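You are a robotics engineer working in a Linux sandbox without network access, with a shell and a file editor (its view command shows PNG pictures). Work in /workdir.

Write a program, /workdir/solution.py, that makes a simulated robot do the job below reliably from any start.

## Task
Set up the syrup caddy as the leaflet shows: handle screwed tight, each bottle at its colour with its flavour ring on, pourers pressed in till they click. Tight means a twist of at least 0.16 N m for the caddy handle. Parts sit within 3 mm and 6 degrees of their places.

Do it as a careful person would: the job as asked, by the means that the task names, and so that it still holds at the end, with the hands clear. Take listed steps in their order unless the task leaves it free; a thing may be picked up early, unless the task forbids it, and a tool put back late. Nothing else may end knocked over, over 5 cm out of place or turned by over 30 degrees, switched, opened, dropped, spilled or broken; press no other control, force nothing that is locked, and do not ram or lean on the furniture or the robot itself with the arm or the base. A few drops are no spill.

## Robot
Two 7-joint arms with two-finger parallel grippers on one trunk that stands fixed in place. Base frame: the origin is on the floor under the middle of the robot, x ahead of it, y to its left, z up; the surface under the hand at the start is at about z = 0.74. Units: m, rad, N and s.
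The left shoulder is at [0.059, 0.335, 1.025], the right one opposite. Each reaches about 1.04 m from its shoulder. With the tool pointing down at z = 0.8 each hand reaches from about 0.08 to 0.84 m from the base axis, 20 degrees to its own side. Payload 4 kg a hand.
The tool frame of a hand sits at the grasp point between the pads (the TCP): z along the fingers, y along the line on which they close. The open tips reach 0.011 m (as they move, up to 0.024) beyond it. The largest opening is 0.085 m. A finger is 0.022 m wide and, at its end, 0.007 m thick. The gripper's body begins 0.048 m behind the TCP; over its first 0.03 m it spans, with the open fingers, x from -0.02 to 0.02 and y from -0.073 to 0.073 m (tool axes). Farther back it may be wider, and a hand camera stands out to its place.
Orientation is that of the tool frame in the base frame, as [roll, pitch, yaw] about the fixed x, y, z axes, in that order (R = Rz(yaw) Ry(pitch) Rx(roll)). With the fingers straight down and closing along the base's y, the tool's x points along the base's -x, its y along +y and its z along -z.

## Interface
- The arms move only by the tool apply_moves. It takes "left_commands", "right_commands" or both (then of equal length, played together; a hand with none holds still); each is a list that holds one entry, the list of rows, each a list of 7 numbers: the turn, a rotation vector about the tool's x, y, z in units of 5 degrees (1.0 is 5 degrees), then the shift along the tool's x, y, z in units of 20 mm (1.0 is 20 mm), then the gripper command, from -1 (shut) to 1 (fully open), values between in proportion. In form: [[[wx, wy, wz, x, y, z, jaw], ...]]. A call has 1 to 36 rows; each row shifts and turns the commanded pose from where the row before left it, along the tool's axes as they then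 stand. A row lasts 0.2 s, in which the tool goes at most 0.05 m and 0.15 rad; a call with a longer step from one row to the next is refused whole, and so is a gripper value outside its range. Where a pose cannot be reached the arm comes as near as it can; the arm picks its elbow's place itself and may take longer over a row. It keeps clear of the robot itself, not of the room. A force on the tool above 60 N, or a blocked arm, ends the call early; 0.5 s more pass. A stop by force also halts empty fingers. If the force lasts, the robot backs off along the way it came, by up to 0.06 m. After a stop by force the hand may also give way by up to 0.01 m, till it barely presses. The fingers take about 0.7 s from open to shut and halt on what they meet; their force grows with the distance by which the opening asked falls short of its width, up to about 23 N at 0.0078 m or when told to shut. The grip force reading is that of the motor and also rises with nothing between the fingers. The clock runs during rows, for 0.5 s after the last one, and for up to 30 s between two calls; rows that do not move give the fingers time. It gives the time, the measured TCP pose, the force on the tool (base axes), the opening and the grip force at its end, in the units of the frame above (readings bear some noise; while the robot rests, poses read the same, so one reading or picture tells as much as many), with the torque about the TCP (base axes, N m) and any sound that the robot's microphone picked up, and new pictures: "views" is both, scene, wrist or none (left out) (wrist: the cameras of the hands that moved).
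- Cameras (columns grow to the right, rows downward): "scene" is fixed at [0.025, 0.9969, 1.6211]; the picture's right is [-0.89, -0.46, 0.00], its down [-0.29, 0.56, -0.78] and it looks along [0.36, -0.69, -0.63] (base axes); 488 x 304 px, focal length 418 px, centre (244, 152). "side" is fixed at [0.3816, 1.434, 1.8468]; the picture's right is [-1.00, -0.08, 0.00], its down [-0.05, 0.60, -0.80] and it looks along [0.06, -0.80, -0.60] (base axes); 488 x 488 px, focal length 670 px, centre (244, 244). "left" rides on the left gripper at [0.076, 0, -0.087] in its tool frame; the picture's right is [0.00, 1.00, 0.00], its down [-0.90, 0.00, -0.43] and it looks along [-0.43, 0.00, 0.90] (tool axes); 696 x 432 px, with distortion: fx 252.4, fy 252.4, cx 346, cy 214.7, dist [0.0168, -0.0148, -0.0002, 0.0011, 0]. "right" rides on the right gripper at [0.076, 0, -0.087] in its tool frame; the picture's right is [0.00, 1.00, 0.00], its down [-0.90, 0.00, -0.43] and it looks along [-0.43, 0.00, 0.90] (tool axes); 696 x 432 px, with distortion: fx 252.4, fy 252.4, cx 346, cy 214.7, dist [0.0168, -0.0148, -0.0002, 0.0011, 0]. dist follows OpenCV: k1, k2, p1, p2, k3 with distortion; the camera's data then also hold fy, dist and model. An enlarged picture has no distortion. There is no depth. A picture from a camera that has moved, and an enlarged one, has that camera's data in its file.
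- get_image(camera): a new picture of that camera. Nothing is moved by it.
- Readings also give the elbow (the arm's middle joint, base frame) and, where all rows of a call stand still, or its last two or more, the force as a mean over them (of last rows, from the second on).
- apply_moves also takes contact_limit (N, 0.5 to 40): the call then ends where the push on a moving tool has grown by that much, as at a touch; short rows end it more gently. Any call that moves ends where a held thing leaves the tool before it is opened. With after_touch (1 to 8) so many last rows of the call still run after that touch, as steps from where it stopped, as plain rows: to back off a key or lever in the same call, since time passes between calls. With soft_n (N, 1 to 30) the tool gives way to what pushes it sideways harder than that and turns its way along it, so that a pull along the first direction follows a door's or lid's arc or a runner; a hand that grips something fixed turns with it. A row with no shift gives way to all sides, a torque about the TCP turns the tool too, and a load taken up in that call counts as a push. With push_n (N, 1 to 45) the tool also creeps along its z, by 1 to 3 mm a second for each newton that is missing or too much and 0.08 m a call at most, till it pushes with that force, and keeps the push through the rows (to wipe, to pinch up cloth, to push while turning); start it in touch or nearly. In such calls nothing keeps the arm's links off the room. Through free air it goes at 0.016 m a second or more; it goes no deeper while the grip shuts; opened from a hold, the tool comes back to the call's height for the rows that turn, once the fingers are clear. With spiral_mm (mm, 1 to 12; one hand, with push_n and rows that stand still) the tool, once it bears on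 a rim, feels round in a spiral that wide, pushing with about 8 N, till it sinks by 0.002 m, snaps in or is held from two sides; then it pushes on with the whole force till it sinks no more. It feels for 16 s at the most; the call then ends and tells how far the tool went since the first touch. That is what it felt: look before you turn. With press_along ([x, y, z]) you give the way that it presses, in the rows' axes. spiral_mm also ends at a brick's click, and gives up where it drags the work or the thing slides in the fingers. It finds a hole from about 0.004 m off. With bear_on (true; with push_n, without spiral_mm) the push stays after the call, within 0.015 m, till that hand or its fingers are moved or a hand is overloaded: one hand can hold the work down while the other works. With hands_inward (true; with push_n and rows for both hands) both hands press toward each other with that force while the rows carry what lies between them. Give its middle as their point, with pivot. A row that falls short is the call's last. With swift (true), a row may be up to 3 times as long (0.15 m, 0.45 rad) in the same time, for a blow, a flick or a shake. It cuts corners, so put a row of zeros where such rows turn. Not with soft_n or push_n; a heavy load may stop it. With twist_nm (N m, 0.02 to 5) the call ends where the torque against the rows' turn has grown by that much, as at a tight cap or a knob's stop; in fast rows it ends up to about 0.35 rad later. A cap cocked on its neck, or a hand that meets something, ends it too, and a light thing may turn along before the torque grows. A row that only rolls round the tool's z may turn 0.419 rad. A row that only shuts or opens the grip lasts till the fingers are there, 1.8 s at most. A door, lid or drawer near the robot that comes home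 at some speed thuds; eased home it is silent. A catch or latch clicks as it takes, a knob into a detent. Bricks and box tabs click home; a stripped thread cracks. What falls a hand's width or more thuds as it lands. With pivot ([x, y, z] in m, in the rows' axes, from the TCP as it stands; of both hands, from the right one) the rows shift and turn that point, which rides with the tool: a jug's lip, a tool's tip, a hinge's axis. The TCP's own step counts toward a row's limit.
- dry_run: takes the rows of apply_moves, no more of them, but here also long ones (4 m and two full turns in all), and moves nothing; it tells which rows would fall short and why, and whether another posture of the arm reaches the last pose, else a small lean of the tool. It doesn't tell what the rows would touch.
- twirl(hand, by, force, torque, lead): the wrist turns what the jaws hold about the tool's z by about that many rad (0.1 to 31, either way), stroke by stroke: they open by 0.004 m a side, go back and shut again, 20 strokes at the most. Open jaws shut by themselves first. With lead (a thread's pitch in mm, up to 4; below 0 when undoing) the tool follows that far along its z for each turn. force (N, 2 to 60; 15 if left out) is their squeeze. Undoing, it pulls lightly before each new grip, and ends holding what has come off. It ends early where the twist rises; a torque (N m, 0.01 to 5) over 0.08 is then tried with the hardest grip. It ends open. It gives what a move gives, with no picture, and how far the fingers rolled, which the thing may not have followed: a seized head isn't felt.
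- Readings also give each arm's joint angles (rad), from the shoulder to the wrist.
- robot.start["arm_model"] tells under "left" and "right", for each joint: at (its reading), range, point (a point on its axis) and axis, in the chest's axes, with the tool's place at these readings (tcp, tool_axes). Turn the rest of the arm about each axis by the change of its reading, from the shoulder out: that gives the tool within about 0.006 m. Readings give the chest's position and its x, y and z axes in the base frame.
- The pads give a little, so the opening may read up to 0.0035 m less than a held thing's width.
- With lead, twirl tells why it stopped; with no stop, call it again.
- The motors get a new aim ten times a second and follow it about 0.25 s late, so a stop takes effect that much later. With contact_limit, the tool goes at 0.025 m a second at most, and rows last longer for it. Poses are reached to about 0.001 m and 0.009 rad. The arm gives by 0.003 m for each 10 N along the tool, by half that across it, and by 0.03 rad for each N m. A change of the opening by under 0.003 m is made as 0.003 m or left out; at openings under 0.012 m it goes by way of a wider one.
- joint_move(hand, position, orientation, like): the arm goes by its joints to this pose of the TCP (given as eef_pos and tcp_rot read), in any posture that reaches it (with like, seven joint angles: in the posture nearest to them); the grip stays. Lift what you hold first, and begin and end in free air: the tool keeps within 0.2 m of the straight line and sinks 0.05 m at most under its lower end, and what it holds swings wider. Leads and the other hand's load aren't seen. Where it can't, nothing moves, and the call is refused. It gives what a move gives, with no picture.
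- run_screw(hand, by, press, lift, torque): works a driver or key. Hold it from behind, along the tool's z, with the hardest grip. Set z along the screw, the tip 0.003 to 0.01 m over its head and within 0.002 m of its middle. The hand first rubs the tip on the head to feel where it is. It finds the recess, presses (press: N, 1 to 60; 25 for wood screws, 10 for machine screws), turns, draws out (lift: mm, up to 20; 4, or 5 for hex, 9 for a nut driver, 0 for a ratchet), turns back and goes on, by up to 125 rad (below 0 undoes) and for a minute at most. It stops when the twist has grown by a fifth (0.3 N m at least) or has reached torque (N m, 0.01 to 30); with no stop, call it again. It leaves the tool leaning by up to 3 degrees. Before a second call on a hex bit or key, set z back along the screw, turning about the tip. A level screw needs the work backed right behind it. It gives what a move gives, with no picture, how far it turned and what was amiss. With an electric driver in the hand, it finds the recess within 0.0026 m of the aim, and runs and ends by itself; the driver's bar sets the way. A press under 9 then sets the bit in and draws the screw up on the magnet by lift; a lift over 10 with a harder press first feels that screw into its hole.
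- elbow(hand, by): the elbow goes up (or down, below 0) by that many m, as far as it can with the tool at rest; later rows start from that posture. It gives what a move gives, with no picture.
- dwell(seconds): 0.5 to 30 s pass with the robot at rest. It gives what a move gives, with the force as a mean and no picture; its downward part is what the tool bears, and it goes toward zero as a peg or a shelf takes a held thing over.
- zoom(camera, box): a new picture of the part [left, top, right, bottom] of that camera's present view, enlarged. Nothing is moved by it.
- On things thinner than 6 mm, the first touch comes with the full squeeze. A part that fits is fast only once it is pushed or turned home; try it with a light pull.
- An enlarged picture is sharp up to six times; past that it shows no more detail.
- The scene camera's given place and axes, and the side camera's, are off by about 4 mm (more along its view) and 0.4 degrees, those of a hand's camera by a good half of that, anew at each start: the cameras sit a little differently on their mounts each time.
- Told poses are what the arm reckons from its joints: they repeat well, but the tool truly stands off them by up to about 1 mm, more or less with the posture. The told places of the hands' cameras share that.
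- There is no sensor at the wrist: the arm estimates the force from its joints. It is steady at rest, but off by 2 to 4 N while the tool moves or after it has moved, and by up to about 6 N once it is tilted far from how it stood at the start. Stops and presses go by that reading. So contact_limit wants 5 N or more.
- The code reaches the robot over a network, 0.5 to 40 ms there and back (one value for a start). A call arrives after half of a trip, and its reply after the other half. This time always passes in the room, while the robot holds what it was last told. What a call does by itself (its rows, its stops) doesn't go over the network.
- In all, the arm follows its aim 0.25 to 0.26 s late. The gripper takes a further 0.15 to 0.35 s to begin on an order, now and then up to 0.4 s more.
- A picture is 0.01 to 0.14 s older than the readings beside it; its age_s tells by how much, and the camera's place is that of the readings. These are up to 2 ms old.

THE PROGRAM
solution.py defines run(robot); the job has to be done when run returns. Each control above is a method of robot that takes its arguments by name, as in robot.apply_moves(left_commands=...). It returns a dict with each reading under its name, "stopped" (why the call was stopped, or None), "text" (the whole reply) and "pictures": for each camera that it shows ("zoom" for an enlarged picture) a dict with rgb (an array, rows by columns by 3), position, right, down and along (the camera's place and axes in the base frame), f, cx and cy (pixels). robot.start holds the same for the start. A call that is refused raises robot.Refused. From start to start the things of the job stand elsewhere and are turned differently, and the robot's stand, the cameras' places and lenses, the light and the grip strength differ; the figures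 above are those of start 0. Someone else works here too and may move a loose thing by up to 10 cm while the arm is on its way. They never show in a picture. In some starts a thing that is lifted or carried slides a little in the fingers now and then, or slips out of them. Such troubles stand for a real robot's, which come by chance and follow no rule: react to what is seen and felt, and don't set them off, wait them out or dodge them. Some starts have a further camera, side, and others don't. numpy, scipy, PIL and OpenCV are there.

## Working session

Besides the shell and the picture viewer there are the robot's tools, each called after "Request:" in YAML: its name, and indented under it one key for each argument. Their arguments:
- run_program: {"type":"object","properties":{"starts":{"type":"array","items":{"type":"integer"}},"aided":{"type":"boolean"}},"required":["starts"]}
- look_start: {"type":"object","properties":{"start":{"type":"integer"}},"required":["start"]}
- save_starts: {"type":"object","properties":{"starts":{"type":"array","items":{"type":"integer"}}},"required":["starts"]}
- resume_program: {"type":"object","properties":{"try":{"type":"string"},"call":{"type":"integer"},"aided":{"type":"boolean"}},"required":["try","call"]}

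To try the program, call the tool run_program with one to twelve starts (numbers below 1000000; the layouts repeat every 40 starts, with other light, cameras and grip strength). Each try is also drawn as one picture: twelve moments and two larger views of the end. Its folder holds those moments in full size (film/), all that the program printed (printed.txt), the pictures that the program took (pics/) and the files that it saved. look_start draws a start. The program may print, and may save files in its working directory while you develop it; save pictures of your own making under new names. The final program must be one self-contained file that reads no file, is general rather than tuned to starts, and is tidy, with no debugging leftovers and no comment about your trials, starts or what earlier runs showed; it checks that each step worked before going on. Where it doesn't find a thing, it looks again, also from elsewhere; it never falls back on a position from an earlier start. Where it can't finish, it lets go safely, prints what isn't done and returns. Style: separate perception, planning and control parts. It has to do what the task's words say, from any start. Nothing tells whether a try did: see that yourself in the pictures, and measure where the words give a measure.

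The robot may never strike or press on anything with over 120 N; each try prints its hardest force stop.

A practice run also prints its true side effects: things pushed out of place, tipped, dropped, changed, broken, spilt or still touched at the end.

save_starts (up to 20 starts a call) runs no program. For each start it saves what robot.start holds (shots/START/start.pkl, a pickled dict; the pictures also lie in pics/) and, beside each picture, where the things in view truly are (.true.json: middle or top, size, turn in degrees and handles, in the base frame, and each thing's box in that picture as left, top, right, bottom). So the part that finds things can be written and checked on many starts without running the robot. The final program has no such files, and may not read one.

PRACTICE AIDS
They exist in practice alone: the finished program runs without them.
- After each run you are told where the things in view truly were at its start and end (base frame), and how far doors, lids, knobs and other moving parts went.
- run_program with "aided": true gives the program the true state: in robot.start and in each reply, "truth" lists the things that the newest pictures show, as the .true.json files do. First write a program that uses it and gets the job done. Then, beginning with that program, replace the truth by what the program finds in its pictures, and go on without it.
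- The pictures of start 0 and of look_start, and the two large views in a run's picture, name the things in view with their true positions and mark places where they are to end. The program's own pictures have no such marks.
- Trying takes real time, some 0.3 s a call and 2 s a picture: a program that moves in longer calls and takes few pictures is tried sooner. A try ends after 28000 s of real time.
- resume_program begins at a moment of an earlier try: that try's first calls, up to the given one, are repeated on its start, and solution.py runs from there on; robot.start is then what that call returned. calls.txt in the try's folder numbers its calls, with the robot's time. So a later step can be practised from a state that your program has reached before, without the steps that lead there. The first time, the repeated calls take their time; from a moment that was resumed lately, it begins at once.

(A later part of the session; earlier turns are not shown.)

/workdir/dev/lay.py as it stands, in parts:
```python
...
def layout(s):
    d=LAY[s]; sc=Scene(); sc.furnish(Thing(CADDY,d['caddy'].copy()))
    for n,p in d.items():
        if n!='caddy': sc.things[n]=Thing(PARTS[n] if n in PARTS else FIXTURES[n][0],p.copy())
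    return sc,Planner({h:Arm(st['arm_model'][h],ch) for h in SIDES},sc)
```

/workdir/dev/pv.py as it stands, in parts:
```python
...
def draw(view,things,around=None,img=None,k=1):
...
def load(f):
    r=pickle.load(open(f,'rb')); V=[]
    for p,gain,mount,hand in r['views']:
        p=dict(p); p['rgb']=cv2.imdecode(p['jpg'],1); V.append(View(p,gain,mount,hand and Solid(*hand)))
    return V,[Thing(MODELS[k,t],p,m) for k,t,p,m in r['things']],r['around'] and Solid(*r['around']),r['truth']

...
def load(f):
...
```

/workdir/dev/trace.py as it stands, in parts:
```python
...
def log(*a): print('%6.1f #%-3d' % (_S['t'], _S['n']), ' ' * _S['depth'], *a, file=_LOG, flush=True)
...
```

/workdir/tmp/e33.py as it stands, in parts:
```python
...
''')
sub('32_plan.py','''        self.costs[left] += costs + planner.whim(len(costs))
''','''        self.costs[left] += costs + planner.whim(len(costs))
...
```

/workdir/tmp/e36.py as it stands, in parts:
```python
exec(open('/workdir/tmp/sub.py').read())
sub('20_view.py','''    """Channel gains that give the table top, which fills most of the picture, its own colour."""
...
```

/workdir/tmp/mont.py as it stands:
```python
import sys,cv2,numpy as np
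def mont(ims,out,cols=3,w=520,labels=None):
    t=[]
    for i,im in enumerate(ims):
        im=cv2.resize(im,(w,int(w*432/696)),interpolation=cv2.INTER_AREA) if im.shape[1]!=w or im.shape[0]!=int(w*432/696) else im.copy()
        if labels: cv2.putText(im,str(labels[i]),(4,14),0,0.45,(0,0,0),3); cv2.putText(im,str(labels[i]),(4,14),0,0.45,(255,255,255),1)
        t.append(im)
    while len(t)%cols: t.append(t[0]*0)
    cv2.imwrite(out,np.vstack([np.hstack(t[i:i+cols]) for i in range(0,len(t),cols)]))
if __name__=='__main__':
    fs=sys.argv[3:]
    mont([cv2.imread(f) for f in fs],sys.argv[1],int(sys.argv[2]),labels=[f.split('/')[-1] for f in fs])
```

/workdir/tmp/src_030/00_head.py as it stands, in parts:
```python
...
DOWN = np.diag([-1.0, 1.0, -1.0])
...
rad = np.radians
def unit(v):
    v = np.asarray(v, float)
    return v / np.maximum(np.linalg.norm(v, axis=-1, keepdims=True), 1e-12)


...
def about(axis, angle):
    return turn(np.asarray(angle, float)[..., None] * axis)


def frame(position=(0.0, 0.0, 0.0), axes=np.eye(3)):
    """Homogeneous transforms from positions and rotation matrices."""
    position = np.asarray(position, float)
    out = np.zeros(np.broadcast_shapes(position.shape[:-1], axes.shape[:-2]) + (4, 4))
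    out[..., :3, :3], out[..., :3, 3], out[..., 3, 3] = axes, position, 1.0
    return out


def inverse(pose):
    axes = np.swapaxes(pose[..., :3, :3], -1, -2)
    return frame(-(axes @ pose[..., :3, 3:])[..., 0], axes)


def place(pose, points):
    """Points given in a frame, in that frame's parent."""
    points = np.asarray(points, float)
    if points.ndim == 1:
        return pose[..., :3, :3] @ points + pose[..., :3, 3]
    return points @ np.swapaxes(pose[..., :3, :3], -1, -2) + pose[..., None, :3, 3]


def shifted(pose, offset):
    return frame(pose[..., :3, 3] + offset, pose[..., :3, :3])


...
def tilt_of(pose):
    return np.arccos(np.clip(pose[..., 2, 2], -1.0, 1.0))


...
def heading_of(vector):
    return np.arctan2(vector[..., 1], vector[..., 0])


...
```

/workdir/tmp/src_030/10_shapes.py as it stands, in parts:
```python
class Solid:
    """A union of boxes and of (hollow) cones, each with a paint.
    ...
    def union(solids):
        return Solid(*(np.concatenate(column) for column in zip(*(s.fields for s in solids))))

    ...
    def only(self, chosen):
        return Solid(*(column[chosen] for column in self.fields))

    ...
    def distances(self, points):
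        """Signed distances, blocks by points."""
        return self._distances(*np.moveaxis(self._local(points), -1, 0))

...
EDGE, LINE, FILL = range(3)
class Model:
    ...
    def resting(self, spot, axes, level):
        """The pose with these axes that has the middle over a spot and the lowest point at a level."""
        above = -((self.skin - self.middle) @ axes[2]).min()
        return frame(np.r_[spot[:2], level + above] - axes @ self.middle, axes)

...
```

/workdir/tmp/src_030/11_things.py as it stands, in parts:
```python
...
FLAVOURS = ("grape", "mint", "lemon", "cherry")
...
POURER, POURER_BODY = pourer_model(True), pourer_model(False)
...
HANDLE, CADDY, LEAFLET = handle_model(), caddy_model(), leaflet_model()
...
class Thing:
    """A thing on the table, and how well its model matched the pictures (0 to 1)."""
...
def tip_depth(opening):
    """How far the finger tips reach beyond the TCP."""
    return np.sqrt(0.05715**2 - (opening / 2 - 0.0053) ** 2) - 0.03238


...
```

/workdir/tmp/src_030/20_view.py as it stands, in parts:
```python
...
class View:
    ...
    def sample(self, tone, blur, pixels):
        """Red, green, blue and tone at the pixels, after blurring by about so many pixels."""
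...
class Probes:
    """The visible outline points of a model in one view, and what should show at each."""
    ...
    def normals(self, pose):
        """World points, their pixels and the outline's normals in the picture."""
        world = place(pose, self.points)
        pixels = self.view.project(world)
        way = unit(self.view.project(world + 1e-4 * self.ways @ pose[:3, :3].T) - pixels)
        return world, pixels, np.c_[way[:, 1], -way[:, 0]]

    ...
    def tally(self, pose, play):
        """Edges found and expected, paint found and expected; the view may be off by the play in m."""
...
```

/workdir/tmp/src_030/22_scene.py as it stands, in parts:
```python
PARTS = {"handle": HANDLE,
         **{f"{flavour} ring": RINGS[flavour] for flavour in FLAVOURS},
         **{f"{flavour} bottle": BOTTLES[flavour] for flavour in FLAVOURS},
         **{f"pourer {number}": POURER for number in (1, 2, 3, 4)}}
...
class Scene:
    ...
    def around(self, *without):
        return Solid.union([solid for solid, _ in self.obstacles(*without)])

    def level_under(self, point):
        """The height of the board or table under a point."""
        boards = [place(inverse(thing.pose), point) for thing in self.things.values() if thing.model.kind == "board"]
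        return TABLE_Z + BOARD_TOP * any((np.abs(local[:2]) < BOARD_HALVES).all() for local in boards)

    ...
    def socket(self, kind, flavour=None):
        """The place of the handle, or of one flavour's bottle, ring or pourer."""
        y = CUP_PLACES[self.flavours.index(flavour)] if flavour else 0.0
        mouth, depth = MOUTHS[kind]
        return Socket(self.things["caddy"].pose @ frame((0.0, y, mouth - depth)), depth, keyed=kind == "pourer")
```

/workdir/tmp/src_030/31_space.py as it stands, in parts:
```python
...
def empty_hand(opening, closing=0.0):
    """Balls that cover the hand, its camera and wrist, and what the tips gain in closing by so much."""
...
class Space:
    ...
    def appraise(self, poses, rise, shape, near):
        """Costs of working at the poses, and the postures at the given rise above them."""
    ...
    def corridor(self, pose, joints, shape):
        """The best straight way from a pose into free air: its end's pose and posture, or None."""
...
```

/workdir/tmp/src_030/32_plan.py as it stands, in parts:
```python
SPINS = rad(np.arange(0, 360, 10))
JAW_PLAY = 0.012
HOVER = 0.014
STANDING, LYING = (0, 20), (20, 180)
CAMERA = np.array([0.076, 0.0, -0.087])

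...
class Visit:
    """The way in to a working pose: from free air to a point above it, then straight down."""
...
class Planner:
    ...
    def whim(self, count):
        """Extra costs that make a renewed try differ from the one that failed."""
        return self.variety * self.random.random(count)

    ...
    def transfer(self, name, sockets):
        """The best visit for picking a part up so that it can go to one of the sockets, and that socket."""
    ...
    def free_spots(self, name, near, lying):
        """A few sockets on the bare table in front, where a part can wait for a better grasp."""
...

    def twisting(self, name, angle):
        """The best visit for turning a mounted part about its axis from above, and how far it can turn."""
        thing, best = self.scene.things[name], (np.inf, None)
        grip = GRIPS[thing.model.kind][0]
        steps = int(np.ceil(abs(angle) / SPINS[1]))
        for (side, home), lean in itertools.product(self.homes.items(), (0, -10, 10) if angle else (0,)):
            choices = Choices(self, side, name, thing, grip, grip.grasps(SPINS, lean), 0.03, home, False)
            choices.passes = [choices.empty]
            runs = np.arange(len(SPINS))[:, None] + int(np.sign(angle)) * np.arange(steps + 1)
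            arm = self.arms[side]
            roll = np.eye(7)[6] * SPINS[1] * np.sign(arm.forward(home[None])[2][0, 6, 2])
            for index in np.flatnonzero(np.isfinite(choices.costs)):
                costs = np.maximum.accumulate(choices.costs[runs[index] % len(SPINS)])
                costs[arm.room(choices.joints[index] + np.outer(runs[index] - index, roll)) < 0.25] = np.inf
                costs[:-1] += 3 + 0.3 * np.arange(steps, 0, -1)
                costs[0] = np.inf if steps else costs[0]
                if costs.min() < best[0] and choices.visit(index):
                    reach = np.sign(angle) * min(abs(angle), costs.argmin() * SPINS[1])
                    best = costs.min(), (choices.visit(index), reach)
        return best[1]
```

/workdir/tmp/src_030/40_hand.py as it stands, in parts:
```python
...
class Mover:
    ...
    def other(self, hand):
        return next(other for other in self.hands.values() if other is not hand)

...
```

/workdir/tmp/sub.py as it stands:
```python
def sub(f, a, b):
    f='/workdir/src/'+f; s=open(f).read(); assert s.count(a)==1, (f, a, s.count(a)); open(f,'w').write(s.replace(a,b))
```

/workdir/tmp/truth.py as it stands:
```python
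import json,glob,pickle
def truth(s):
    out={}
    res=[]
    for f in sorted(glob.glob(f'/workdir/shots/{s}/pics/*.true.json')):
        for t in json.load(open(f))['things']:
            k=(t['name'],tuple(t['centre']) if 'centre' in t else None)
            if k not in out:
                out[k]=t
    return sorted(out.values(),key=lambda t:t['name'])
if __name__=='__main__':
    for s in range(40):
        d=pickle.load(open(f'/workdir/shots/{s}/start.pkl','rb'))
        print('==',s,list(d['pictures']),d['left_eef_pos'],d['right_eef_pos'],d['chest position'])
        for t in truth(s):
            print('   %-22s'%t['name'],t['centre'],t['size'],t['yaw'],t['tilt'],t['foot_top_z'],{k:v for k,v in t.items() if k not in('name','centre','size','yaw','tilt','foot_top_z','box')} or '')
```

```bash
cd /workdir; cat dev/pv.py; cat dev/lay.py; cat tmp/t53.py; cat tmp/t46.py
```

```text
import glob,pickle,sys,time
sys.path.insert(0,'/workdir/tmp')
for _f in sorted(glob.glob('/workdir/src/*.py')): exec(compile(open(_f).read(),_f,'exec'))
from mont import mont
from truth import truth
np.set_printoptions(precision=4,suppress=True,linewidth=200)
STARTS=[42,48,49,51,53,58,64,68,69,72,73,74]
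def recs(s): return pickle.load(open(f'/workdir/runs/012_start{s}/recs.pkl','rb'))
def tcp(r,h=None):
    h=h or r['hand']; return frame(r['state'][h+'_eef_pos'],Rotation.from_euler('xyz',r['state'][h+'_tcp_rot']).as_matrix())
def draw(view,things,around=None,img=None,k=1):
    if img is None:
        img=cv2.cvtColor(np.clip(view.colour*(255/FULL_SCALE),0,255).astype(np.uint8),cv2.COLOR_RGB2BGR)
        if k!=1: img=cv2.resize(img,None,fx=k,fy=k,interpolation=cv2.INTER_CUBIC)
    for m,T in things:
        p=Probes(m,T,view,around)
        if not len(p.points): continue
        _,px,n=p.normals(T)
        for q,nn,s,l,w in zip(px,n,p.sign,p.roles,p.weight):
            c=(0,0,255) if l==2 else (255,0,255) if l else (0,255,0) if s else (255,255,0) if w>0.5 else (255,120,0)
            cv2.circle(img,tuple((((q+0.5)*k-0.5)*8).round().astype(int).tolist()),8,c,-1,cv2.LINE_AA,3)
    return img
def setup(R):
    gain={h:np.median([white_balance(r['rgb']) for r in R if r['hand']==h and r['name'] in('start','survey')],0) for h in('left','right')}
    mount={r['hand']:camera_mount(View(r,gain[r['hand']]),tcp(r)) for r in R if r['name']=='fingers'}
    return lambda r:View(r,gain[r['hand']],mount[r['hand']],Solid.union(gripper_blocks(r['state'][r['hand']+'_grip_width'])).at(tcp(r)))
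def tru(R):
    out={}
    for r in R:
        for t in r['truth'] or []: out.setdefault((t['name'],tuple(np.round(t['centre'],2))),t)
    return list(out.values())

MODELS={('handle','brown'):HANDLE,('pourer','black'):POURER,('caddy','label'):CADDY,('pads','black'):CADDY,('leaflet','white'):LEAFLET,('board','wood'):POURER_BOARD,**{('bottle',f):BOTTLES[f] for f in FLAVOURS},**{('ring',f):RINGS[f] for f in FLAVOURS}}
def load(f):
    r=pickle.load(open(f,'rb')); V=[]
    for p,gain,mount,hand in r['views']:
        p=dict(p); p['rgb']=cv2.imdecode(p['jpg'],1); V.append(View(p,gain,mount,hand and Solid(*hand)))
    return V,[Thing(MODELS[k,t],p,m) for k,t,p,m in r['things']],r['around'] and Solid(*r['around']),r['truth']

def held(f):
    V,T,A,tr=load(f); v=V[0]; tool=T[2].pose
    w=2*abs(place(inverse(tool),v.hand.centres[1])[1])-0.007
    if T[0].model is POURER and 0.002<0.0296-w<0.008: v=v.widened(tool,0.0296,w)
    return v,T,A,tr,w

import re as _re, os as _os
_MOUNTS=pickle.load(open('/workdir/tmp/mounts.pkl','rb')); _load=load
def load(f):
    run=f.split('runs/')[1].split('/')[0]
    if run+'l' not in _MOUNTS: return _load(f)
    old=[np.array(x.split(),float) for x in _re.findall(r'calibrate \[(.*?)\]',open(f'/workdir/runs/{run}/log.txt').read())]
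    r=pickle.load(open(f,'rb')); V=[]
    for p,gain,mount,hand in r['views']:
        k=np.argmin([np.linalg.norm(mount[:3,3]*1e3-o) for o in old])
        p=dict(p); p['rgb']=cv2.imdecode(p['jpg'],1); V.append(View(p,gain,_MOUNTS[run+'lr'[k]],hand and Solid(*hand)))
    return V,[Thing(MODELS[k,t],p,m) for k,t,p,m in r['things']],r['around'] and Solid(*r['around']),r['truth']
exec(open('/workdir/dev/pv.py').read())
LAY=pickle.load(open('/workdir/tmp/layouts.pkl','rb'))
st=pickle.load(open('/workdir/shots/17/start.pkl','rb')); ch=frame(st['chest position'],np.array(st['chest axes']).T)
def vs(v): return 'NONE' if not v else '%s h%.3f lean %.0f cam%+.1f out %s'%(v.side[0],v.grip.height,180-np.degrees(tilt_of(v.pose)),v.pose[2,0],(v.outer[:3,3]-v.pose[:3,3]).round(2))
def layout(s):
    d=LAY[s]; sc=Scene(); sc.furnish(Thing(CADDY,d['caddy'].copy()))
    for n,p in d.items():
        if n!='caddy': sc.things[n]=Thing(PARTS[n] if n in PARTS else FIXTURES[n][0],p.copy())
    return sc,Planner({h:Arm(st['arm_model'][h],ch) for h in SIDES},sc)
exec(open('/workdir/dev/lay.py').read())
def fill(sc,n=4):
    for f in FLAVOURS:
        for k in ('bottle','ring'): sc.things[f+' '+k]=Thing(PARTS[f+' '+k],sc.socket(k,f).pose)
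    sc.things['handle']=Thing(HANDLE,sc.socket('handle').pose)
    for p,f in zip(('pourer 1','pourer 2','pourer 3'),('mint','lemon','grape')): sc.things[p]=Thing(POURER,sc.socket('pourer',f).pose)
base=list(GRIPS['pourer'])
def ask(a,w): return [Grip(0.022,w,0.005,(60,75,90,105,120),LYING,give=0.03,cost=4,for_mounting=False,askew=s*a) for s in(-1,1)]
opts={'base':base,'30':ask(30,0.04),'45':ask(45,0.044),'60':ask(60,0.054)}
sc,pl=layout(int(sys.argv[1])); n='pourer 4'; fill(sc); rng=np.random.default_rng(1); cad=sc.things['caddy']
ax=about(Z,rad(57))@about(Y,rad(90)); poses=[frame(np.array([0.7147,-0.0443,0.7559])-ax@[0,0,0.036],ax)]
while len(poses)<30:
    ax=about(Z,rng.uniform(0,6.28))@about(Y,rad(rng.choice([90,114])))@about(Z,rng.uniform(0,6.28))
    p=POURER.resting(place(cad.pose,np.array([rng.uniform(0.03,0.17),rng.uniform(-0.15,0.15),0])),ax,TABLE_Z)
    if 0.001<sc.around(n).only(sc.around(n).paints!='room').distances(place(p,POURER.hull)).min(): poses.append(p)
for p in poses:
    t=sc.things[n]=Thing(POURER,p); o=[]
    for k,g in opts.items():
        GRIPS['pourer']=g; plan=pl.transfer(n,pl.free_spots(n,t.middle,True)); o.append('%s:%s'%(k,'%.0f'%(180-np.degrees(tilt_of(plan[0].pose))) if plan else '--'))
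        if k=='base' and plan: break
    print(place(inverse(cad.pose),t.middle)[:2].round(3),'t%.0f h%.0f'%(np.degrees(tilt_of(p)),np.degrees(heading_of(p[:3,2]))),*o,flush=True)
exec(open('/workdir/dev/lay.py').read())
def fill(sc,n=4):
    for f in FLAVOURS:
        for k in ('bottle','ring'): sc.things[f+' '+k]=Thing(PARTS[f+' '+k],sc.socket(k,f).pose)
    sc.things['handle']=Thing(HANDLE,sc.socket('handle').pose)
    for p,f in zip(('pourer 1','pourer 2','pourer 4'),('mint','lemon','grape')): sc.things[p]=Thing(POURER,sc.socket('pourer',f).pose)
base=list(GRIPS['pourer']); L=(45,60,75,90,105,120,135,150,165)
opts={'base':base,'stem':[Grip(0.004,0.0154,0.005,L[2:],give=0.005,for_mounting=False,for_standing=False)],
      'spout':[Grip(0.046,0.0075,0.004,(30,45,60,75,90,105,120),for_mounting=False,for_standing=False)]}
sc,pl=layout(30); n='pourer 3'; fill(sc); rng=np.random.default_rng(1); poses=[sc.things[n].pose]; cad=sc.things['caddy']
while len(poses)<25:
    ax=about(Z,rng.uniform(0,6.28))@about(Y,rad(rng.choice([68,114])))@about(Z,rng.uniform(0,6.28))
    p=POURER.resting(place(cad.pose,np.array([rng.uniform(-0.11,0.1),rng.uniform(-0.15,0.15),0])),ax,TABLE_Z)
    if 0.001<sc.around(n).only(sc.around(n).paints!='room').distances(place(p,POURER.hull)).min()<0.012 and cad.solid.distances(place(p,POURER.hull)).min()<0.012: poses.append(p)
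for p in poses:
    t=sc.things[n]=Thing(POURER,p); o=[]
    for k,g in opts.items():
        GRIPS['pourer']=g; plan=pl.transfer(n,pl.free_spots(n,t.middle,True)); o.append('%s:%s'%(k,'%.0f'%(180-np.degrees(tilt_of(plan[0].pose))) if plan else '--'))
    print(place(inverse(cad.pose),t.middle)[:2].round(3),'t%.0f h%.0f'%(np.degrees(tilt_of(p)),np.degrees(heading_of(p[:3,2]))),*o,flush=True)
```

```bash
cd /workdir; export OMP_NUM_THREADS=1 OPENBLAS_NUM_THREADS=1; cat > tmp/t60.py <<'E'
exec(open('/workdir/dev/pv.py').read())
ims=[]
for f in ['030_start44/fits/541_refound.pkl','030_start41/fits/410_refound.pkl']:
    V,T,A,tr=load('/workdir/runs/'+f)
    for v in V[:2]:
        ims.append(draw(v,[(T[1].model,T[1].pose)],A))
        p=Probes(T[1].model,T[1].pose,v,A); print(f,p.tally(T[1].pose,0.001))
cv2.imwrite('/workdir/tmp/o.png',np.vstack([np.hstack(ims[:2]),np.hstack(ims[2:])]))
E
python tmp/t60.py
```

```text
030_start44/fits/541_refound.pkl (np.float64(86.55414536717058), np.float64(107.09150318397934), np.float32(7.631818), np.int64(71))
030_start44/fits/541_refound.pkl (np.float64(62.23040687421115), np.float64(84.80353827531236), np.float32(5.2363634), np.int64(73))
030_start41/fits/410_refound.pkl (np.float64(91.2454591225754), np.float64(110.866087077537), np.float32(95.399994), np.int64(126))
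030_start41/fits/410_refound.pkl (np.float64(91.74370907071597), np.float64(115.55362146033019), np.float32(89.93636), np.int64(137))
```

View /workdir/tmp/o.png

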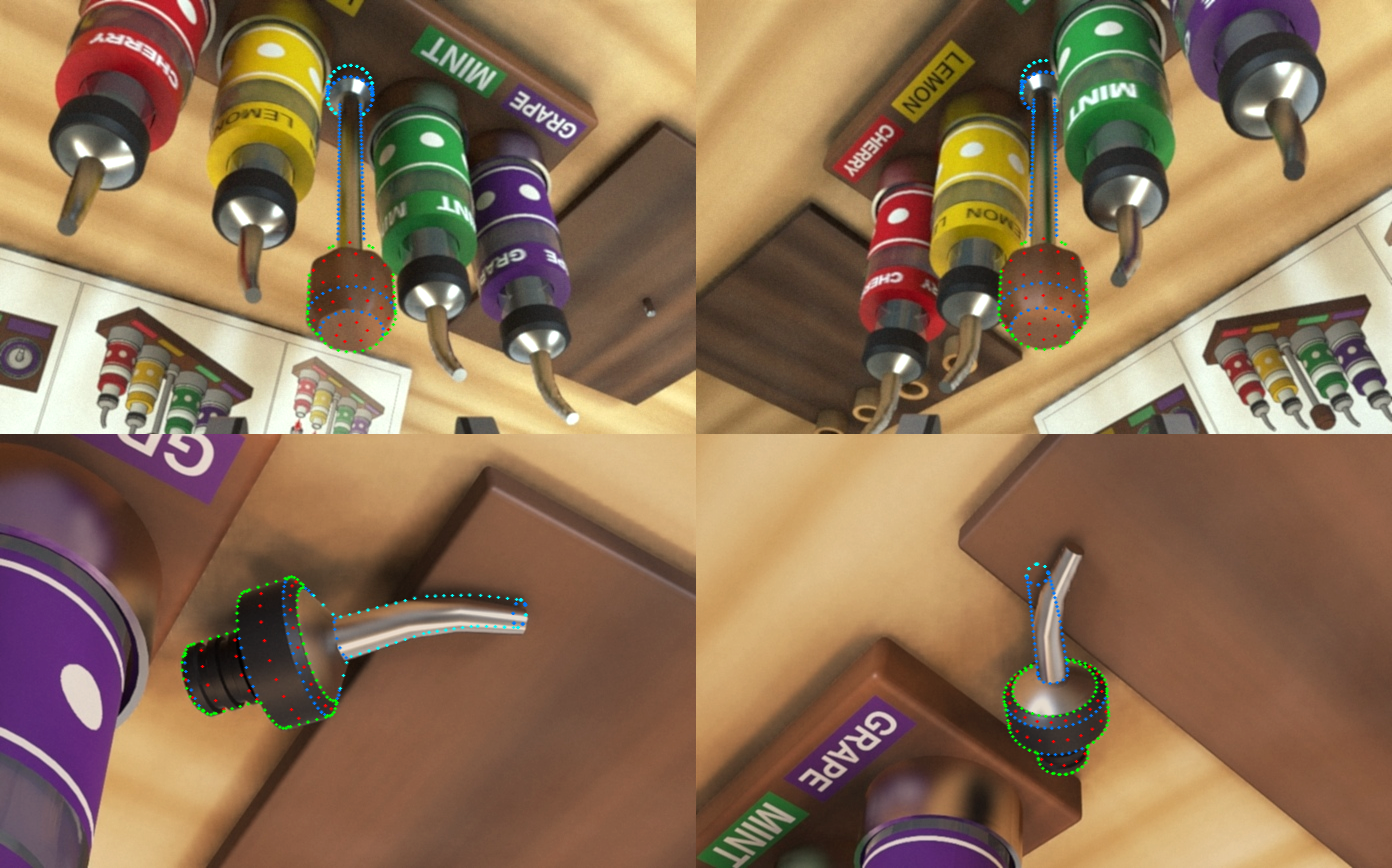

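```bash
cd /workdir; export OMP_NUM_THREADS=1 OPENBLAS_NUM_THREADS=1; cat > tmp/t61.py <<'E'
exec(open('/workdir/dev/pv.py').read())
import os
for d in sorted(glob.glob('/workdir/runs/030_*')+glob.glob('/workdir/runs/029_*')):
    out=[]
    for f in sorted(glob.glob(d+'/fits/*_followed.pkl')+glob.glob(d+'/fits/*_refound.pkl')):
        r=pickle.load(open(f,'rb'))
        if r['things'][1][0]!='handle' or r['things'][1][3]<0.2: continue
        V,T,A,tr=load(f)
        for v,rec in list(zip(V,r['views']))[:1]:
            p=Probes(T[1].model,T[1].pose,v,A)
            if (p.roles==FILL).sum()<5: continue
            _,px,_=p.normals(T[1].pose); s=v.sample('brown',1,px[p.roles==FILL]); c=np.log(s[:,:3]+0.03)
            out.append('%.2f/%.2f g%.2f s%.2f'%(np.median(c[:,0]-c[:,1]),np.median(c[:,1]-c[:,2]),np.median(s[:,1]),s[:,3].mean()))
    print(os.path.basename(d),' | '.join(out[:2]+out[-2:]),flush=True)
E
python tmp/t61.py
```

```text
029_start108 0.43/0.41 g0.33 s0.76 | 0.50/0.43 g0.27 s0.77 | 0.47/0.42 g0.24 s0.81 | 0.48/0.42 g0.31 s0.92
029_start109 0.46/0.41 g0.34 s0.84 | 0.48/0.41 g0.31 s0.82 | 0.48/0.44 g0.27 s0.78 | 0.47/0.41 g0.27 s0.79
029_start112 0.47/0.47 g0.36 s0.85 | 0.54/0.47 g0.27 s0.77 | 0.54/0.48 g0.25 s0.92 | 0.53/0.46 g0.28 s0.86
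029_start17 0.43/0.42 g0.35 s0.72 | 0.48/0.43 g0.30 s0.71 | 0.45/0.41 g0.29 s0.67 | 0.46/0.40 g0.25 s0.70
029_start23 0.39/0.32 g0.44 s0.53 | 0.40/0.34 g0.33 s0.58 | 0.42/0.38 g0.29 s0.54 | 0.42/0.35 g0.27 s0.61
029_start24 0.41/0.41 g0.41 s0.64 | 0.49/0.44 g0.29 s0.70 | 0.47/0.41 g0.30 s0.72 | 0.50/0.42 g0.33 s0.75
029_start38 0.40/0.40 g0.37 s0.55 | 0.42/0.37 g0.27 s0.66 | 0.45/0.37 g0.29 s0.62 | 0.42/0.36 g0.27 s0.73
029_start70 0.46/0.40 g0.30 s0.85 | 0.53/0.44 g0.28 s0.79 | 0.50/0.44 g0.25 s0.76 | 0.48/0.41 g0.26 s0.90
029_start82 0.49/0.40 g0.31 s0.92 | 0.47/0.38 g0.31 s0.68 | 0.47/0.38 g0.29 s0.71 | 0.44/0.36 g0.31 s0.74
029_start88 0.45/0.41 g0.37 s0.78 | 0.52/0.45 g0.24 s0.92 | 0.50/0.41 g0.21 s0.75 | 0.49/0.41 g0.19 s0.78
029_start89 0.44/0.37 g0.29 s0.80 | 0.51/0.45 g0.26 s0.85 | 0.51/0.44 g0.26 s0.88 | 0.50/0.39 g0.31 s0.86
029_start91 0.39/0.36 g0.30 s0.52 | 0.49/0.40 g0.23 s0.69 | 0.39/0.37 g0.29 s0.46 | 0.37/0.35 g0.28 s0.42
030_start112 0.48/0.45 g0.36 s0.87 | 0.55/0.48 g0.29 s0.83 | 0.52/0.45 g0.28 s0.85 | 0.54/0.49 g0.29 s0.92
030_start41 0.39/0.38 g0.41 s0.49 | 0.45/0.36 g0.28 s0.83 | 0.48/0.40 g0.28 s0.84 | 0.46/0.36 g0.31 s0.84
030_start43 0.46/0.41 g0.26 s0.88 | 0.48/0.41 g0.27 s0.82 | 0.48/0.41 g0.25 s0.77 | 0.50/0.44 g0.23 s0.87
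030_start44 0.36/0.36 g0.34 s0.28 | 0.42/0.39 g0.24 s0.63 | 0.33/0.39 g0.31 s0.16 | 0.32/0.38 g0.32 s0.15
030_start52 0.46/0.45 g0.32 s0.89 | 0.52/0.43 g0.23 s0.80 | 0.46/0.43 g0.23 s0.77 | 0.50/0.44 g0.23 s0.94
030_start55 0.41/0.39 g0.33 s0.69 | 0.48/0.42 g0.24 s0.78 | 0.52/0.45 g0.23 s0.81 | 0.52/0.44 g0.28 s0.86
030_start56 0.45/0.42 g0.41 s0.74 | 0.45/0.40 g0.37 s0.76 | 0.45/0.38 g0.33 s0.75 | 0.50/0.46 g0.29 s0.80
030_start71 0.43/0.41 g0.30 s0.78 | 0.51/0.40 g0.25 s0.76 | 0.47/0.36 g0.30 s0.95 | 0.47/0.41 g0.31 s0.83
030_start76 0.45/0.41 g0.36 s0.88 | 0.54/0.45 g0.25 s0.78 | 0.48/0.39 g0.23 s0.81 | 0.53/0.42 g0.25 s0.87
030_start79 0.51/0.40 g0.27 s0.94 | 0.54/0.42 g0.28 s0.83 | 0.53/0.45 g0.32 s0.89 | 0.55/0.47 g0.33 s0.94
030_start93 0.40/0.38 g0.32 s0.58 | 0.49/0.40 g0.28 s0.76 | 0.48/0.43 g0.26 s0.74 | 0.37/0.43 g0.35 s0.40
030_start98 0.47/0.38 g0.35 s0.89 | 0.44/0.35 g0.28 s0.67 | 0.41/0.34 g0.25 s0.59 | 0.44/0.39 g0.27 s0.68
```

```bash
cd /workdir; export OMP_NUM_THREADS=1 OPENBLAS_NUM_THREADS=1; cat > tmp/t62.py <<'E'
exec(open('/workdir/dev/lay.py').read())
def fill(sc):
    for f in FLAVOURS:
        for k in ('bottle','ring'): sc.things[f+' '+k]=Thing(PARTS[f+' '+k],sc.socket(k,f).pose)
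    sc.things['handle']=Thing(HANDLE,sc.socket('handle').pose)
    for p,f in zip(('pourer 1','pourer 2'),('mint','lemon')): sc.things[p]=Thing(POURER,sc.socket('pourer',f).pose)
out=[]; rng=np.random.default_rng(2); tot={}
for s in (1,5,9,14,22,30):
    sc,pl=layout(s); fill(sc); cad=sc.things['caddy']
    for n,cnt in (('pourer 4',22),('cherry ring',6)):
        k=0; keep=sc.things[n]; m=PARTS[n]
        while k<cnt:
            ax=about(Z,rng.uniform(0,6.28))@about(Y,rad(rng.choice([68,90,114] if m is POURER else [0,0,180,90])))@about(Z,rng.uniform(0,6.28))
            q=place(cad.pose,np.array([rng.uniform(-0.13,0.17),rng.uniform(-0.36,0.24),0]))
            p=m.resting(q,ax,sc.level_under(q)); A=sc.around(n); A=A.only(A.paints!='room'); d=A.distances(place(p,m.hull)).min()
            if d<-0.0005: continue
            k+=1; t=sc.things[n]=Thing(m,p); plan=pl.transfer(n,pl.free_spots(n,t.middle,m is POURER)) or (m is not POURER and pl.transfer(n,pl.free_spots(n,t.middle,True)))
            tot.setdefault(n,[]).append(bool(plan))
            if not plan: out.append((s,n,p)); print(s,n,place(inverse(cad.pose),t.middle).round(3),'t%.0f h%.0f'%(np.degrees(tilt_of(p)),np.degrees(heading_of(p[:3,2]))),flush=True)
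        sc.things[n]=keep
print({n:(np.mean(v),len(v)) for n,v in tot.items()}); pickle.dump(out,open('/workdir/tmp/hemmed.pkl','wb'))
E
time python tmp/t62.py
```

```text
5 pourer 4 [ 0.06  -0.068  0.015] t90 h-101
14 cherry ring [ 0.059 -0.103  0.021] t90 h111
22 pourer 4 [0.07  0.009 0.016] t68 h-68
{'pourer 4': (np.float64(0.9848484848484849), 132), 'cherry ring': (np.float64(0.9722222222222222), 36)}
real	1m46.362s
user	1m45.894s
sys	0m0.381s
```

```bash
cd /workdir; export OMP_NUM_THREADS=1 OPENBLAS_NUM_THREADS=1; sed -e 's/if d<-0.0005: continue/if d<-0.0005 or A.distances(place(p,m.hull)[place(p,m.hull)[:,2]>sc.level_under(q)+0.005]).min()>0.003 or cad.solid.distances(place(p,m.hull)).min()>(0.025 if k%4 else 1): continue/' -e "s/hemmed.pkl/hemmed2.pkl/" tmp/t62.py > tmp/t63.py; time python tmp/t63.py
```

```text
1 pourer 4 [ 0.052 -0.101  0.016] t68 h-155
1 pourer 4 [-0.052  0.153  0.015] t90 h164
1 pourer 4 [-0.067 -0.027  0.016] t68 h97
1 pourer 4 [ 0.053 -0.105  0.015] t90 h79
1 pourer 4 [-0.045  0.151  0.016] t68 h-26
1 pourer 4 [0.047 0.15  0.016] t68 h-40
1 cherry ring [-0.021  0.148  0.021] t90 h176
1 cherry ring [ 0.051 -0.091  0.021] t90 h-22
1 cherry ring [ 0.058 -0.108  0.008] t0 h0
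5 pourer 4 [0.053 0.078 0.016] t68 h104
5 pourer 4 [0.054 0.032 0.016] t68 h-83
5 pourer 4 [0.056 0.043 0.015] t90 h57
5 pourer 4 [0.046 0.104 0.03 ] t114 h-46
5 pourer 4 [0.049 0.129 0.016] t68 h117
5 cherry ring [ 0.052 -0.049  0.021] t90 h156
5 cherry ring [ 0.056 -0.054  0.008] t0 h0
9 pourer 4 [0.048 0.001 0.03 ] t114 h-66
9 pourer 4 [-0.068 -0.103  0.017] t68 h-82
14 pourer 4 [0.023 0.141 0.016] t68 h-172
14 pourer 4 [ 0.055 -0.063  0.016] t68 h62
14 pourer 4 [0.054 0.065 0.016] t68 h106
14 pourer 4 [0.025 0.148 0.016] t68 h143
14 cherry ring [-0.032 -0.16   0.021] t90 h171
22 pourer 4 [0.003 0.146 0.016] t68 h-131
22 pourer 4 [ 0.052 -0.056  0.017] t114 h-70
22 pourer 4 [ 0.059 -0.011  0.016] t68 h-18
22 pourer 4 [ 0.069 -0.15   0.027] t114 h-176
22 pourer 4 [0.028 0.143 0.016] t68 h-163
22 pourer 4 [-0.013  0.142  0.019] t114 h153
22 pourer 4 [ 0.081 -0.224  0.027] t68 h-0
22 pourer 4 [ 0.021 -0.143  0.016] t68 h-154
22 pourer 4 [-0.065  0.096  0.016] t68 h-80
22 cherry ring [-0.003 -0.148  0.021] t90 h-12
22 cherry ring [ 0.059 -0.042  0.008] t0 h0
30 pourer 4 [ 0.052 -0.021  0.016] t68 h76
30 pourer 4 [ 0.062 -0.039  0.015] t90 h116
30 pourer 4 [ 0.073 -0.094  0.016] t68 h143
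30 pourer 4 [ 0.008 -0.143  0.016] t68 h2
30 pourer 4 [-0.065 -0.094  0.016] t68 h103
30 cherry ring [ 0.014 -0.152  0.008] t180 h4
30 cherry ring [ 0.15  -0.218  0.008] t180 h-24
{'pourer 4': (np.float64(0.7651515151515151), 132), 'cherry ring': (np.float64(0.7222222222222222), 36)}
real	4m15.950s
user	4m11.794s
sys	0m3.607s
```

```bash
cd /workdir; export OMP_NUM_THREADS=1 OPENBLAS_NUM_THREADS=1; cat > tmp/e31.py <<'E'
exec(open('/workdir/tmp/sub.py').read())
sub('32_plan.py','''    def twisting(self, name, angle):''','''    def _open_ways(self, name):
        """The level ways in which a part is free to slide, those that lead farthest from other things first."""
        thing = self.scene.things[name]
        others = Solid.union([other.solid for key, other in self.scene.things.items() if key != name])
        hull = place(thing.pose, thing.model.hull)
        ways = [way for way in about(Z, SPINS) @ X
                if min(others.distances(hull + step * way).min() for step in np.linspace(0, SHOVE, 6)) > -0.004]
        return sorted(ways, key=lambda way: 0.03 * self.whim(1)[0] - others.distances(
            thing.middle + SHOVE * np.outer((1, 2), way)).min(0).sum())

    def shoving(self, name):
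        """The best visit for pushing a hemmed-in part toward the open with shut fingers, and that push."""
        thing, shape = self.scene.things[name], empty_hand(0.0)
        bearings, leans, rolls = (g.ravel() for g in np.meshgrid(SPINS[::3], rad([10, 25, 45]), SPINS[::3]))
        axes = about(Z, bearings) @ about(Y, leans) @ about(Z, rolls) @ DOWN
        offsets = place(thing.pose, thing.model.hull) - thing.middle
        for way in self._open_ways(name):
            behind = 0.016 - (offsets @ way)[np.abs(offsets @ np.cross(Z, way)) < 0.012].min()
            poses = frame(thing.middle - behind * way, axes) @ frame(-tip_depth(0.0) * Z)
            push, options = (0.008 + SHOVE) * way, []
            for side, home in self.homes.items():
                space = self.space(side, name, extra=[(thing.solid, 0.003)])
                costs, joints = space.appraise(poses, SHOVE_RISE, shape, home)
                left = np.flatnonzero(np.isfinite(costs))
                for share in (0.5, 1.0):
                    ends = shifted(poses[left], share * push)
                    costs[left] += self.space(side, name).appraise(ends, 0.0, shape, home)[0]
                options += [(costs[i] + 0.9 * leans[i], side, space, poses[i], joints[i]) for i in left]
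            for cost, side, space, pose, joints in sorted(options, key=lambda option: option[0])[:5]:
                way_in = np.isfinite(cost) and space.corridor(shifted(pose, SHOVE_RISE * Z), joints, shape)
                if way_in:
                    return Visit(side, None, pose, SHOVE_RISE, *way_in), push
        return None

    def twisting(self, name, angle):''')
sub('32_plan.py','''HOVER = 0.014
''','''HOVER = 0.014
SHOVE, SHOVE_RISE = 0.04, 0.03
''')
E
python tmp/e31.py; cat > tmp/t64.py <<'E'
exec(open('/workdir/dev/lay.py').read())
def fill(sc):
    for f in FLAVOURS:
        for k in ('bottle','ring'): sc.things[f+' '+k]=Thing(PARTS[f+' '+k],sc.socket(k,f).pose)
    sc.things['handle']=Thing(HANDLE,sc.socket('handle').pose)
    for p,f in zip(('pourer 1','pourer 2'),('mint','lemon')): sc.things[p]=Thing(POURER,sc.socket('pourer',f).pose)
H=pickle.load(open('/workdir/tmp/hemmed2.pkl','rb'))+pickle.load(open('/workdir/tmp/hemmed.pkl','rb'))
V,T,A,tr=load('/workdir/runs/030_start41/fits/410_refound.pkl'); H=[(1,'pourer 4',T[1].pose)]+H
for s,n,p in H:
    sc,pl=layout(s); fill(sc); cad=sc.things['caddy']; m=PARTS[n]; t=sc.things[n]=Thing(m,p); o=[]; t0=time.time()
    head='%d %s %s t%.0f h%.0f'%(s,n,place(inverse(cad.pose),t.middle).round(3),np.degrees(tilt_of(p)),np.degrees(heading_of(p[:3,2])))
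    for k in range(4):
        r=pl.shoving(n)
        if not r: o.append('NONE(%d ways)'%len(pl._open_ways(n))); break
        o.append('%s way%.0f lean%.0f'%(r[0].side[0],np.degrees(heading_of(r[1])),180-np.degrees(tilt_of(r[0].pose))))
        t.pose=shifted(t.pose,SHOVE*unit(r[1]))
        if pl.transfer(n,pl.free_spots(n,t.middle,m is POURER)) or (m is not POURER and pl.transfer(n,pl.free_spots(n,t.middle,True))): o.append('FREE'); break
    print(head,'|',' > '.join(o),'%.0fs'%(time.time()-t0),flush=True)
E
time timeout 570 python tmp/t64.py
```

```text
1 pourer 4 [-0.005  0.15   0.016] t89 h141 | l way180 lean25 > FREE 2s
1 pourer 4 [ 0.052 -0.101  0.016] t68 h-155 | NONE(17 ways) 15s
1 pourer 4 [-0.052  0.153  0.015] t90 h164 | l way-170 lean25 > FREE 1s
1 pourer 4 [-0.067 -0.027  0.016] t68 h97 | r way110 lean45 > FREE 17s
1 pourer 4 [ 0.053 -0.105  0.015] t90 h79 | r way70 lean25 > l way-90 lean25 > FREE 27s
1 pourer 4 [-0.045  0.151  0.016] t68 h-26 | l way-170 lean25 > FREE 1s
1 pourer 4 [0.047 0.15  0.016] t68 h-40 | l way-40 lean10 > FREE 1s
1 cherry ring [-0.021  0.148  0.021] t90 h176 | l way180 lean25 > FREE 3s
1 cherry ring [ 0.051 -0.091  0.021] t90 h-22 | r way80 lean45 > l way-90 lean25 > FREE 29s
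1 cherry ring [ 0.058 -0.108  0.008] t0 h0 | r way60 lean25 > FREE 6s
5 pourer 4 [0.053 0.078 0.016] t68 h104 | l way-80 lean25 > FREE 20s
5 pourer 4 [0.054 0.032 0.016] t68 h-83 | l way-80 lean45 > l way-70 lean45 > FREE 42s
5 pourer 4 [0.056 0.043 0.015] t90 h57 | l way-70 lean25 > FREE 19s
5 pourer 4 [0.046 0.104 0.03 ] t114 h-46 | l way-40 lean45 > FREE 6s
5 pourer 4 [0.049 0.129 0.016] t68 h117 | l way-20 lean25 > FREE 2s
5 cherry ring [ 0.052 -0.049  0.021] t90 h156 | l way-80 lean45 > r way50 lean25 > FREE 30s
5 cherry ring [ 0.056 -0.054  0.008] t0 h0 | r way80 lean25 > FREE 21s
9 pourer 4 [0.048 0.001 0.03 ] t114 h-66 | l way70 lean25 > FREE 26s
9 pourer 4 [-0.068 -0.103  0.017] t68 h-82 | l way120 lean45 > FREE 16s
14 pourer 4 [0.023 0.141 0.016] t68 h-172 | l way-20 lean25 > FREE 1s
14 pourer 4 [ 0.055 -0.063  0.016] t68 h62 | l way-80 lean45 > FREE 25s
14 pourer 4 [0.054 0.065 0.016] t68 h106 | l way70 lean25 > FREE 26s
14 pourer 4 [0.025 0.148 0.016] t68 h143 | l way-30 lean25 > FREE 2s
14 cherry ring [-0.032 -0.16   0.021] t90 h171 | r way180 lean25 > FREE 4s
22 pourer 4 [0.003 0.146 0.016] t68 h-131 | l way180 lean25 > FREE 2s
22 pourer 4 [ 0.052 -0.056  0.017] t114 h-70 | NONE(21 ways) 20s
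22 pourer 4 [ 0.059 -0.011  0.016] t68 h-18 | l way-90 lean25 > l way90 lean25 > l way-90 lean25 > l way90 lean25 85s
22 pourer 4 [ 0.069 -0.15   0.027] t114 h-176 | l way20 lean45 > FREE 4s
22 pourer 4 [0.028 0.143 0.016] t68 h-163 | l way-20 lean45 > FREE 1s
22 pourer 4 [-0.013  0.142  0.019] t114 h153 | l way170 lean45 > FREE 2s
22 pourer 4 [ 0.081 -0.224  0.027] t68 h-0 | r way-10 lean10 > FREE 1s
22 pourer 4 [ 0.021 -0.143  0.016] t68 h-154 | l way20 lean25 > r way40 lean25 > FREE 4s
22 pourer 4 [-0.065  0.096  0.016] t68 h-80 | l way-110 lean25 > FREE 14s
22 cherry ring [-0.003 -0.148  0.021] t90 h-12 | r way170 lean45 > r way160 lean25 > FREE 4s
22 cherry ring [ 0.059 -0.042  0.008] t0 h0 | l way-90 lean25 > NONE(20 ways) 38s
30 pourer 4 [ 0.052 -0.021  0.016] t68 h76 | l way-90 lean45 > NONE(17 ways) 47s
real	9m30.009s
user	8m27.386s
sys	0m59.910s
```

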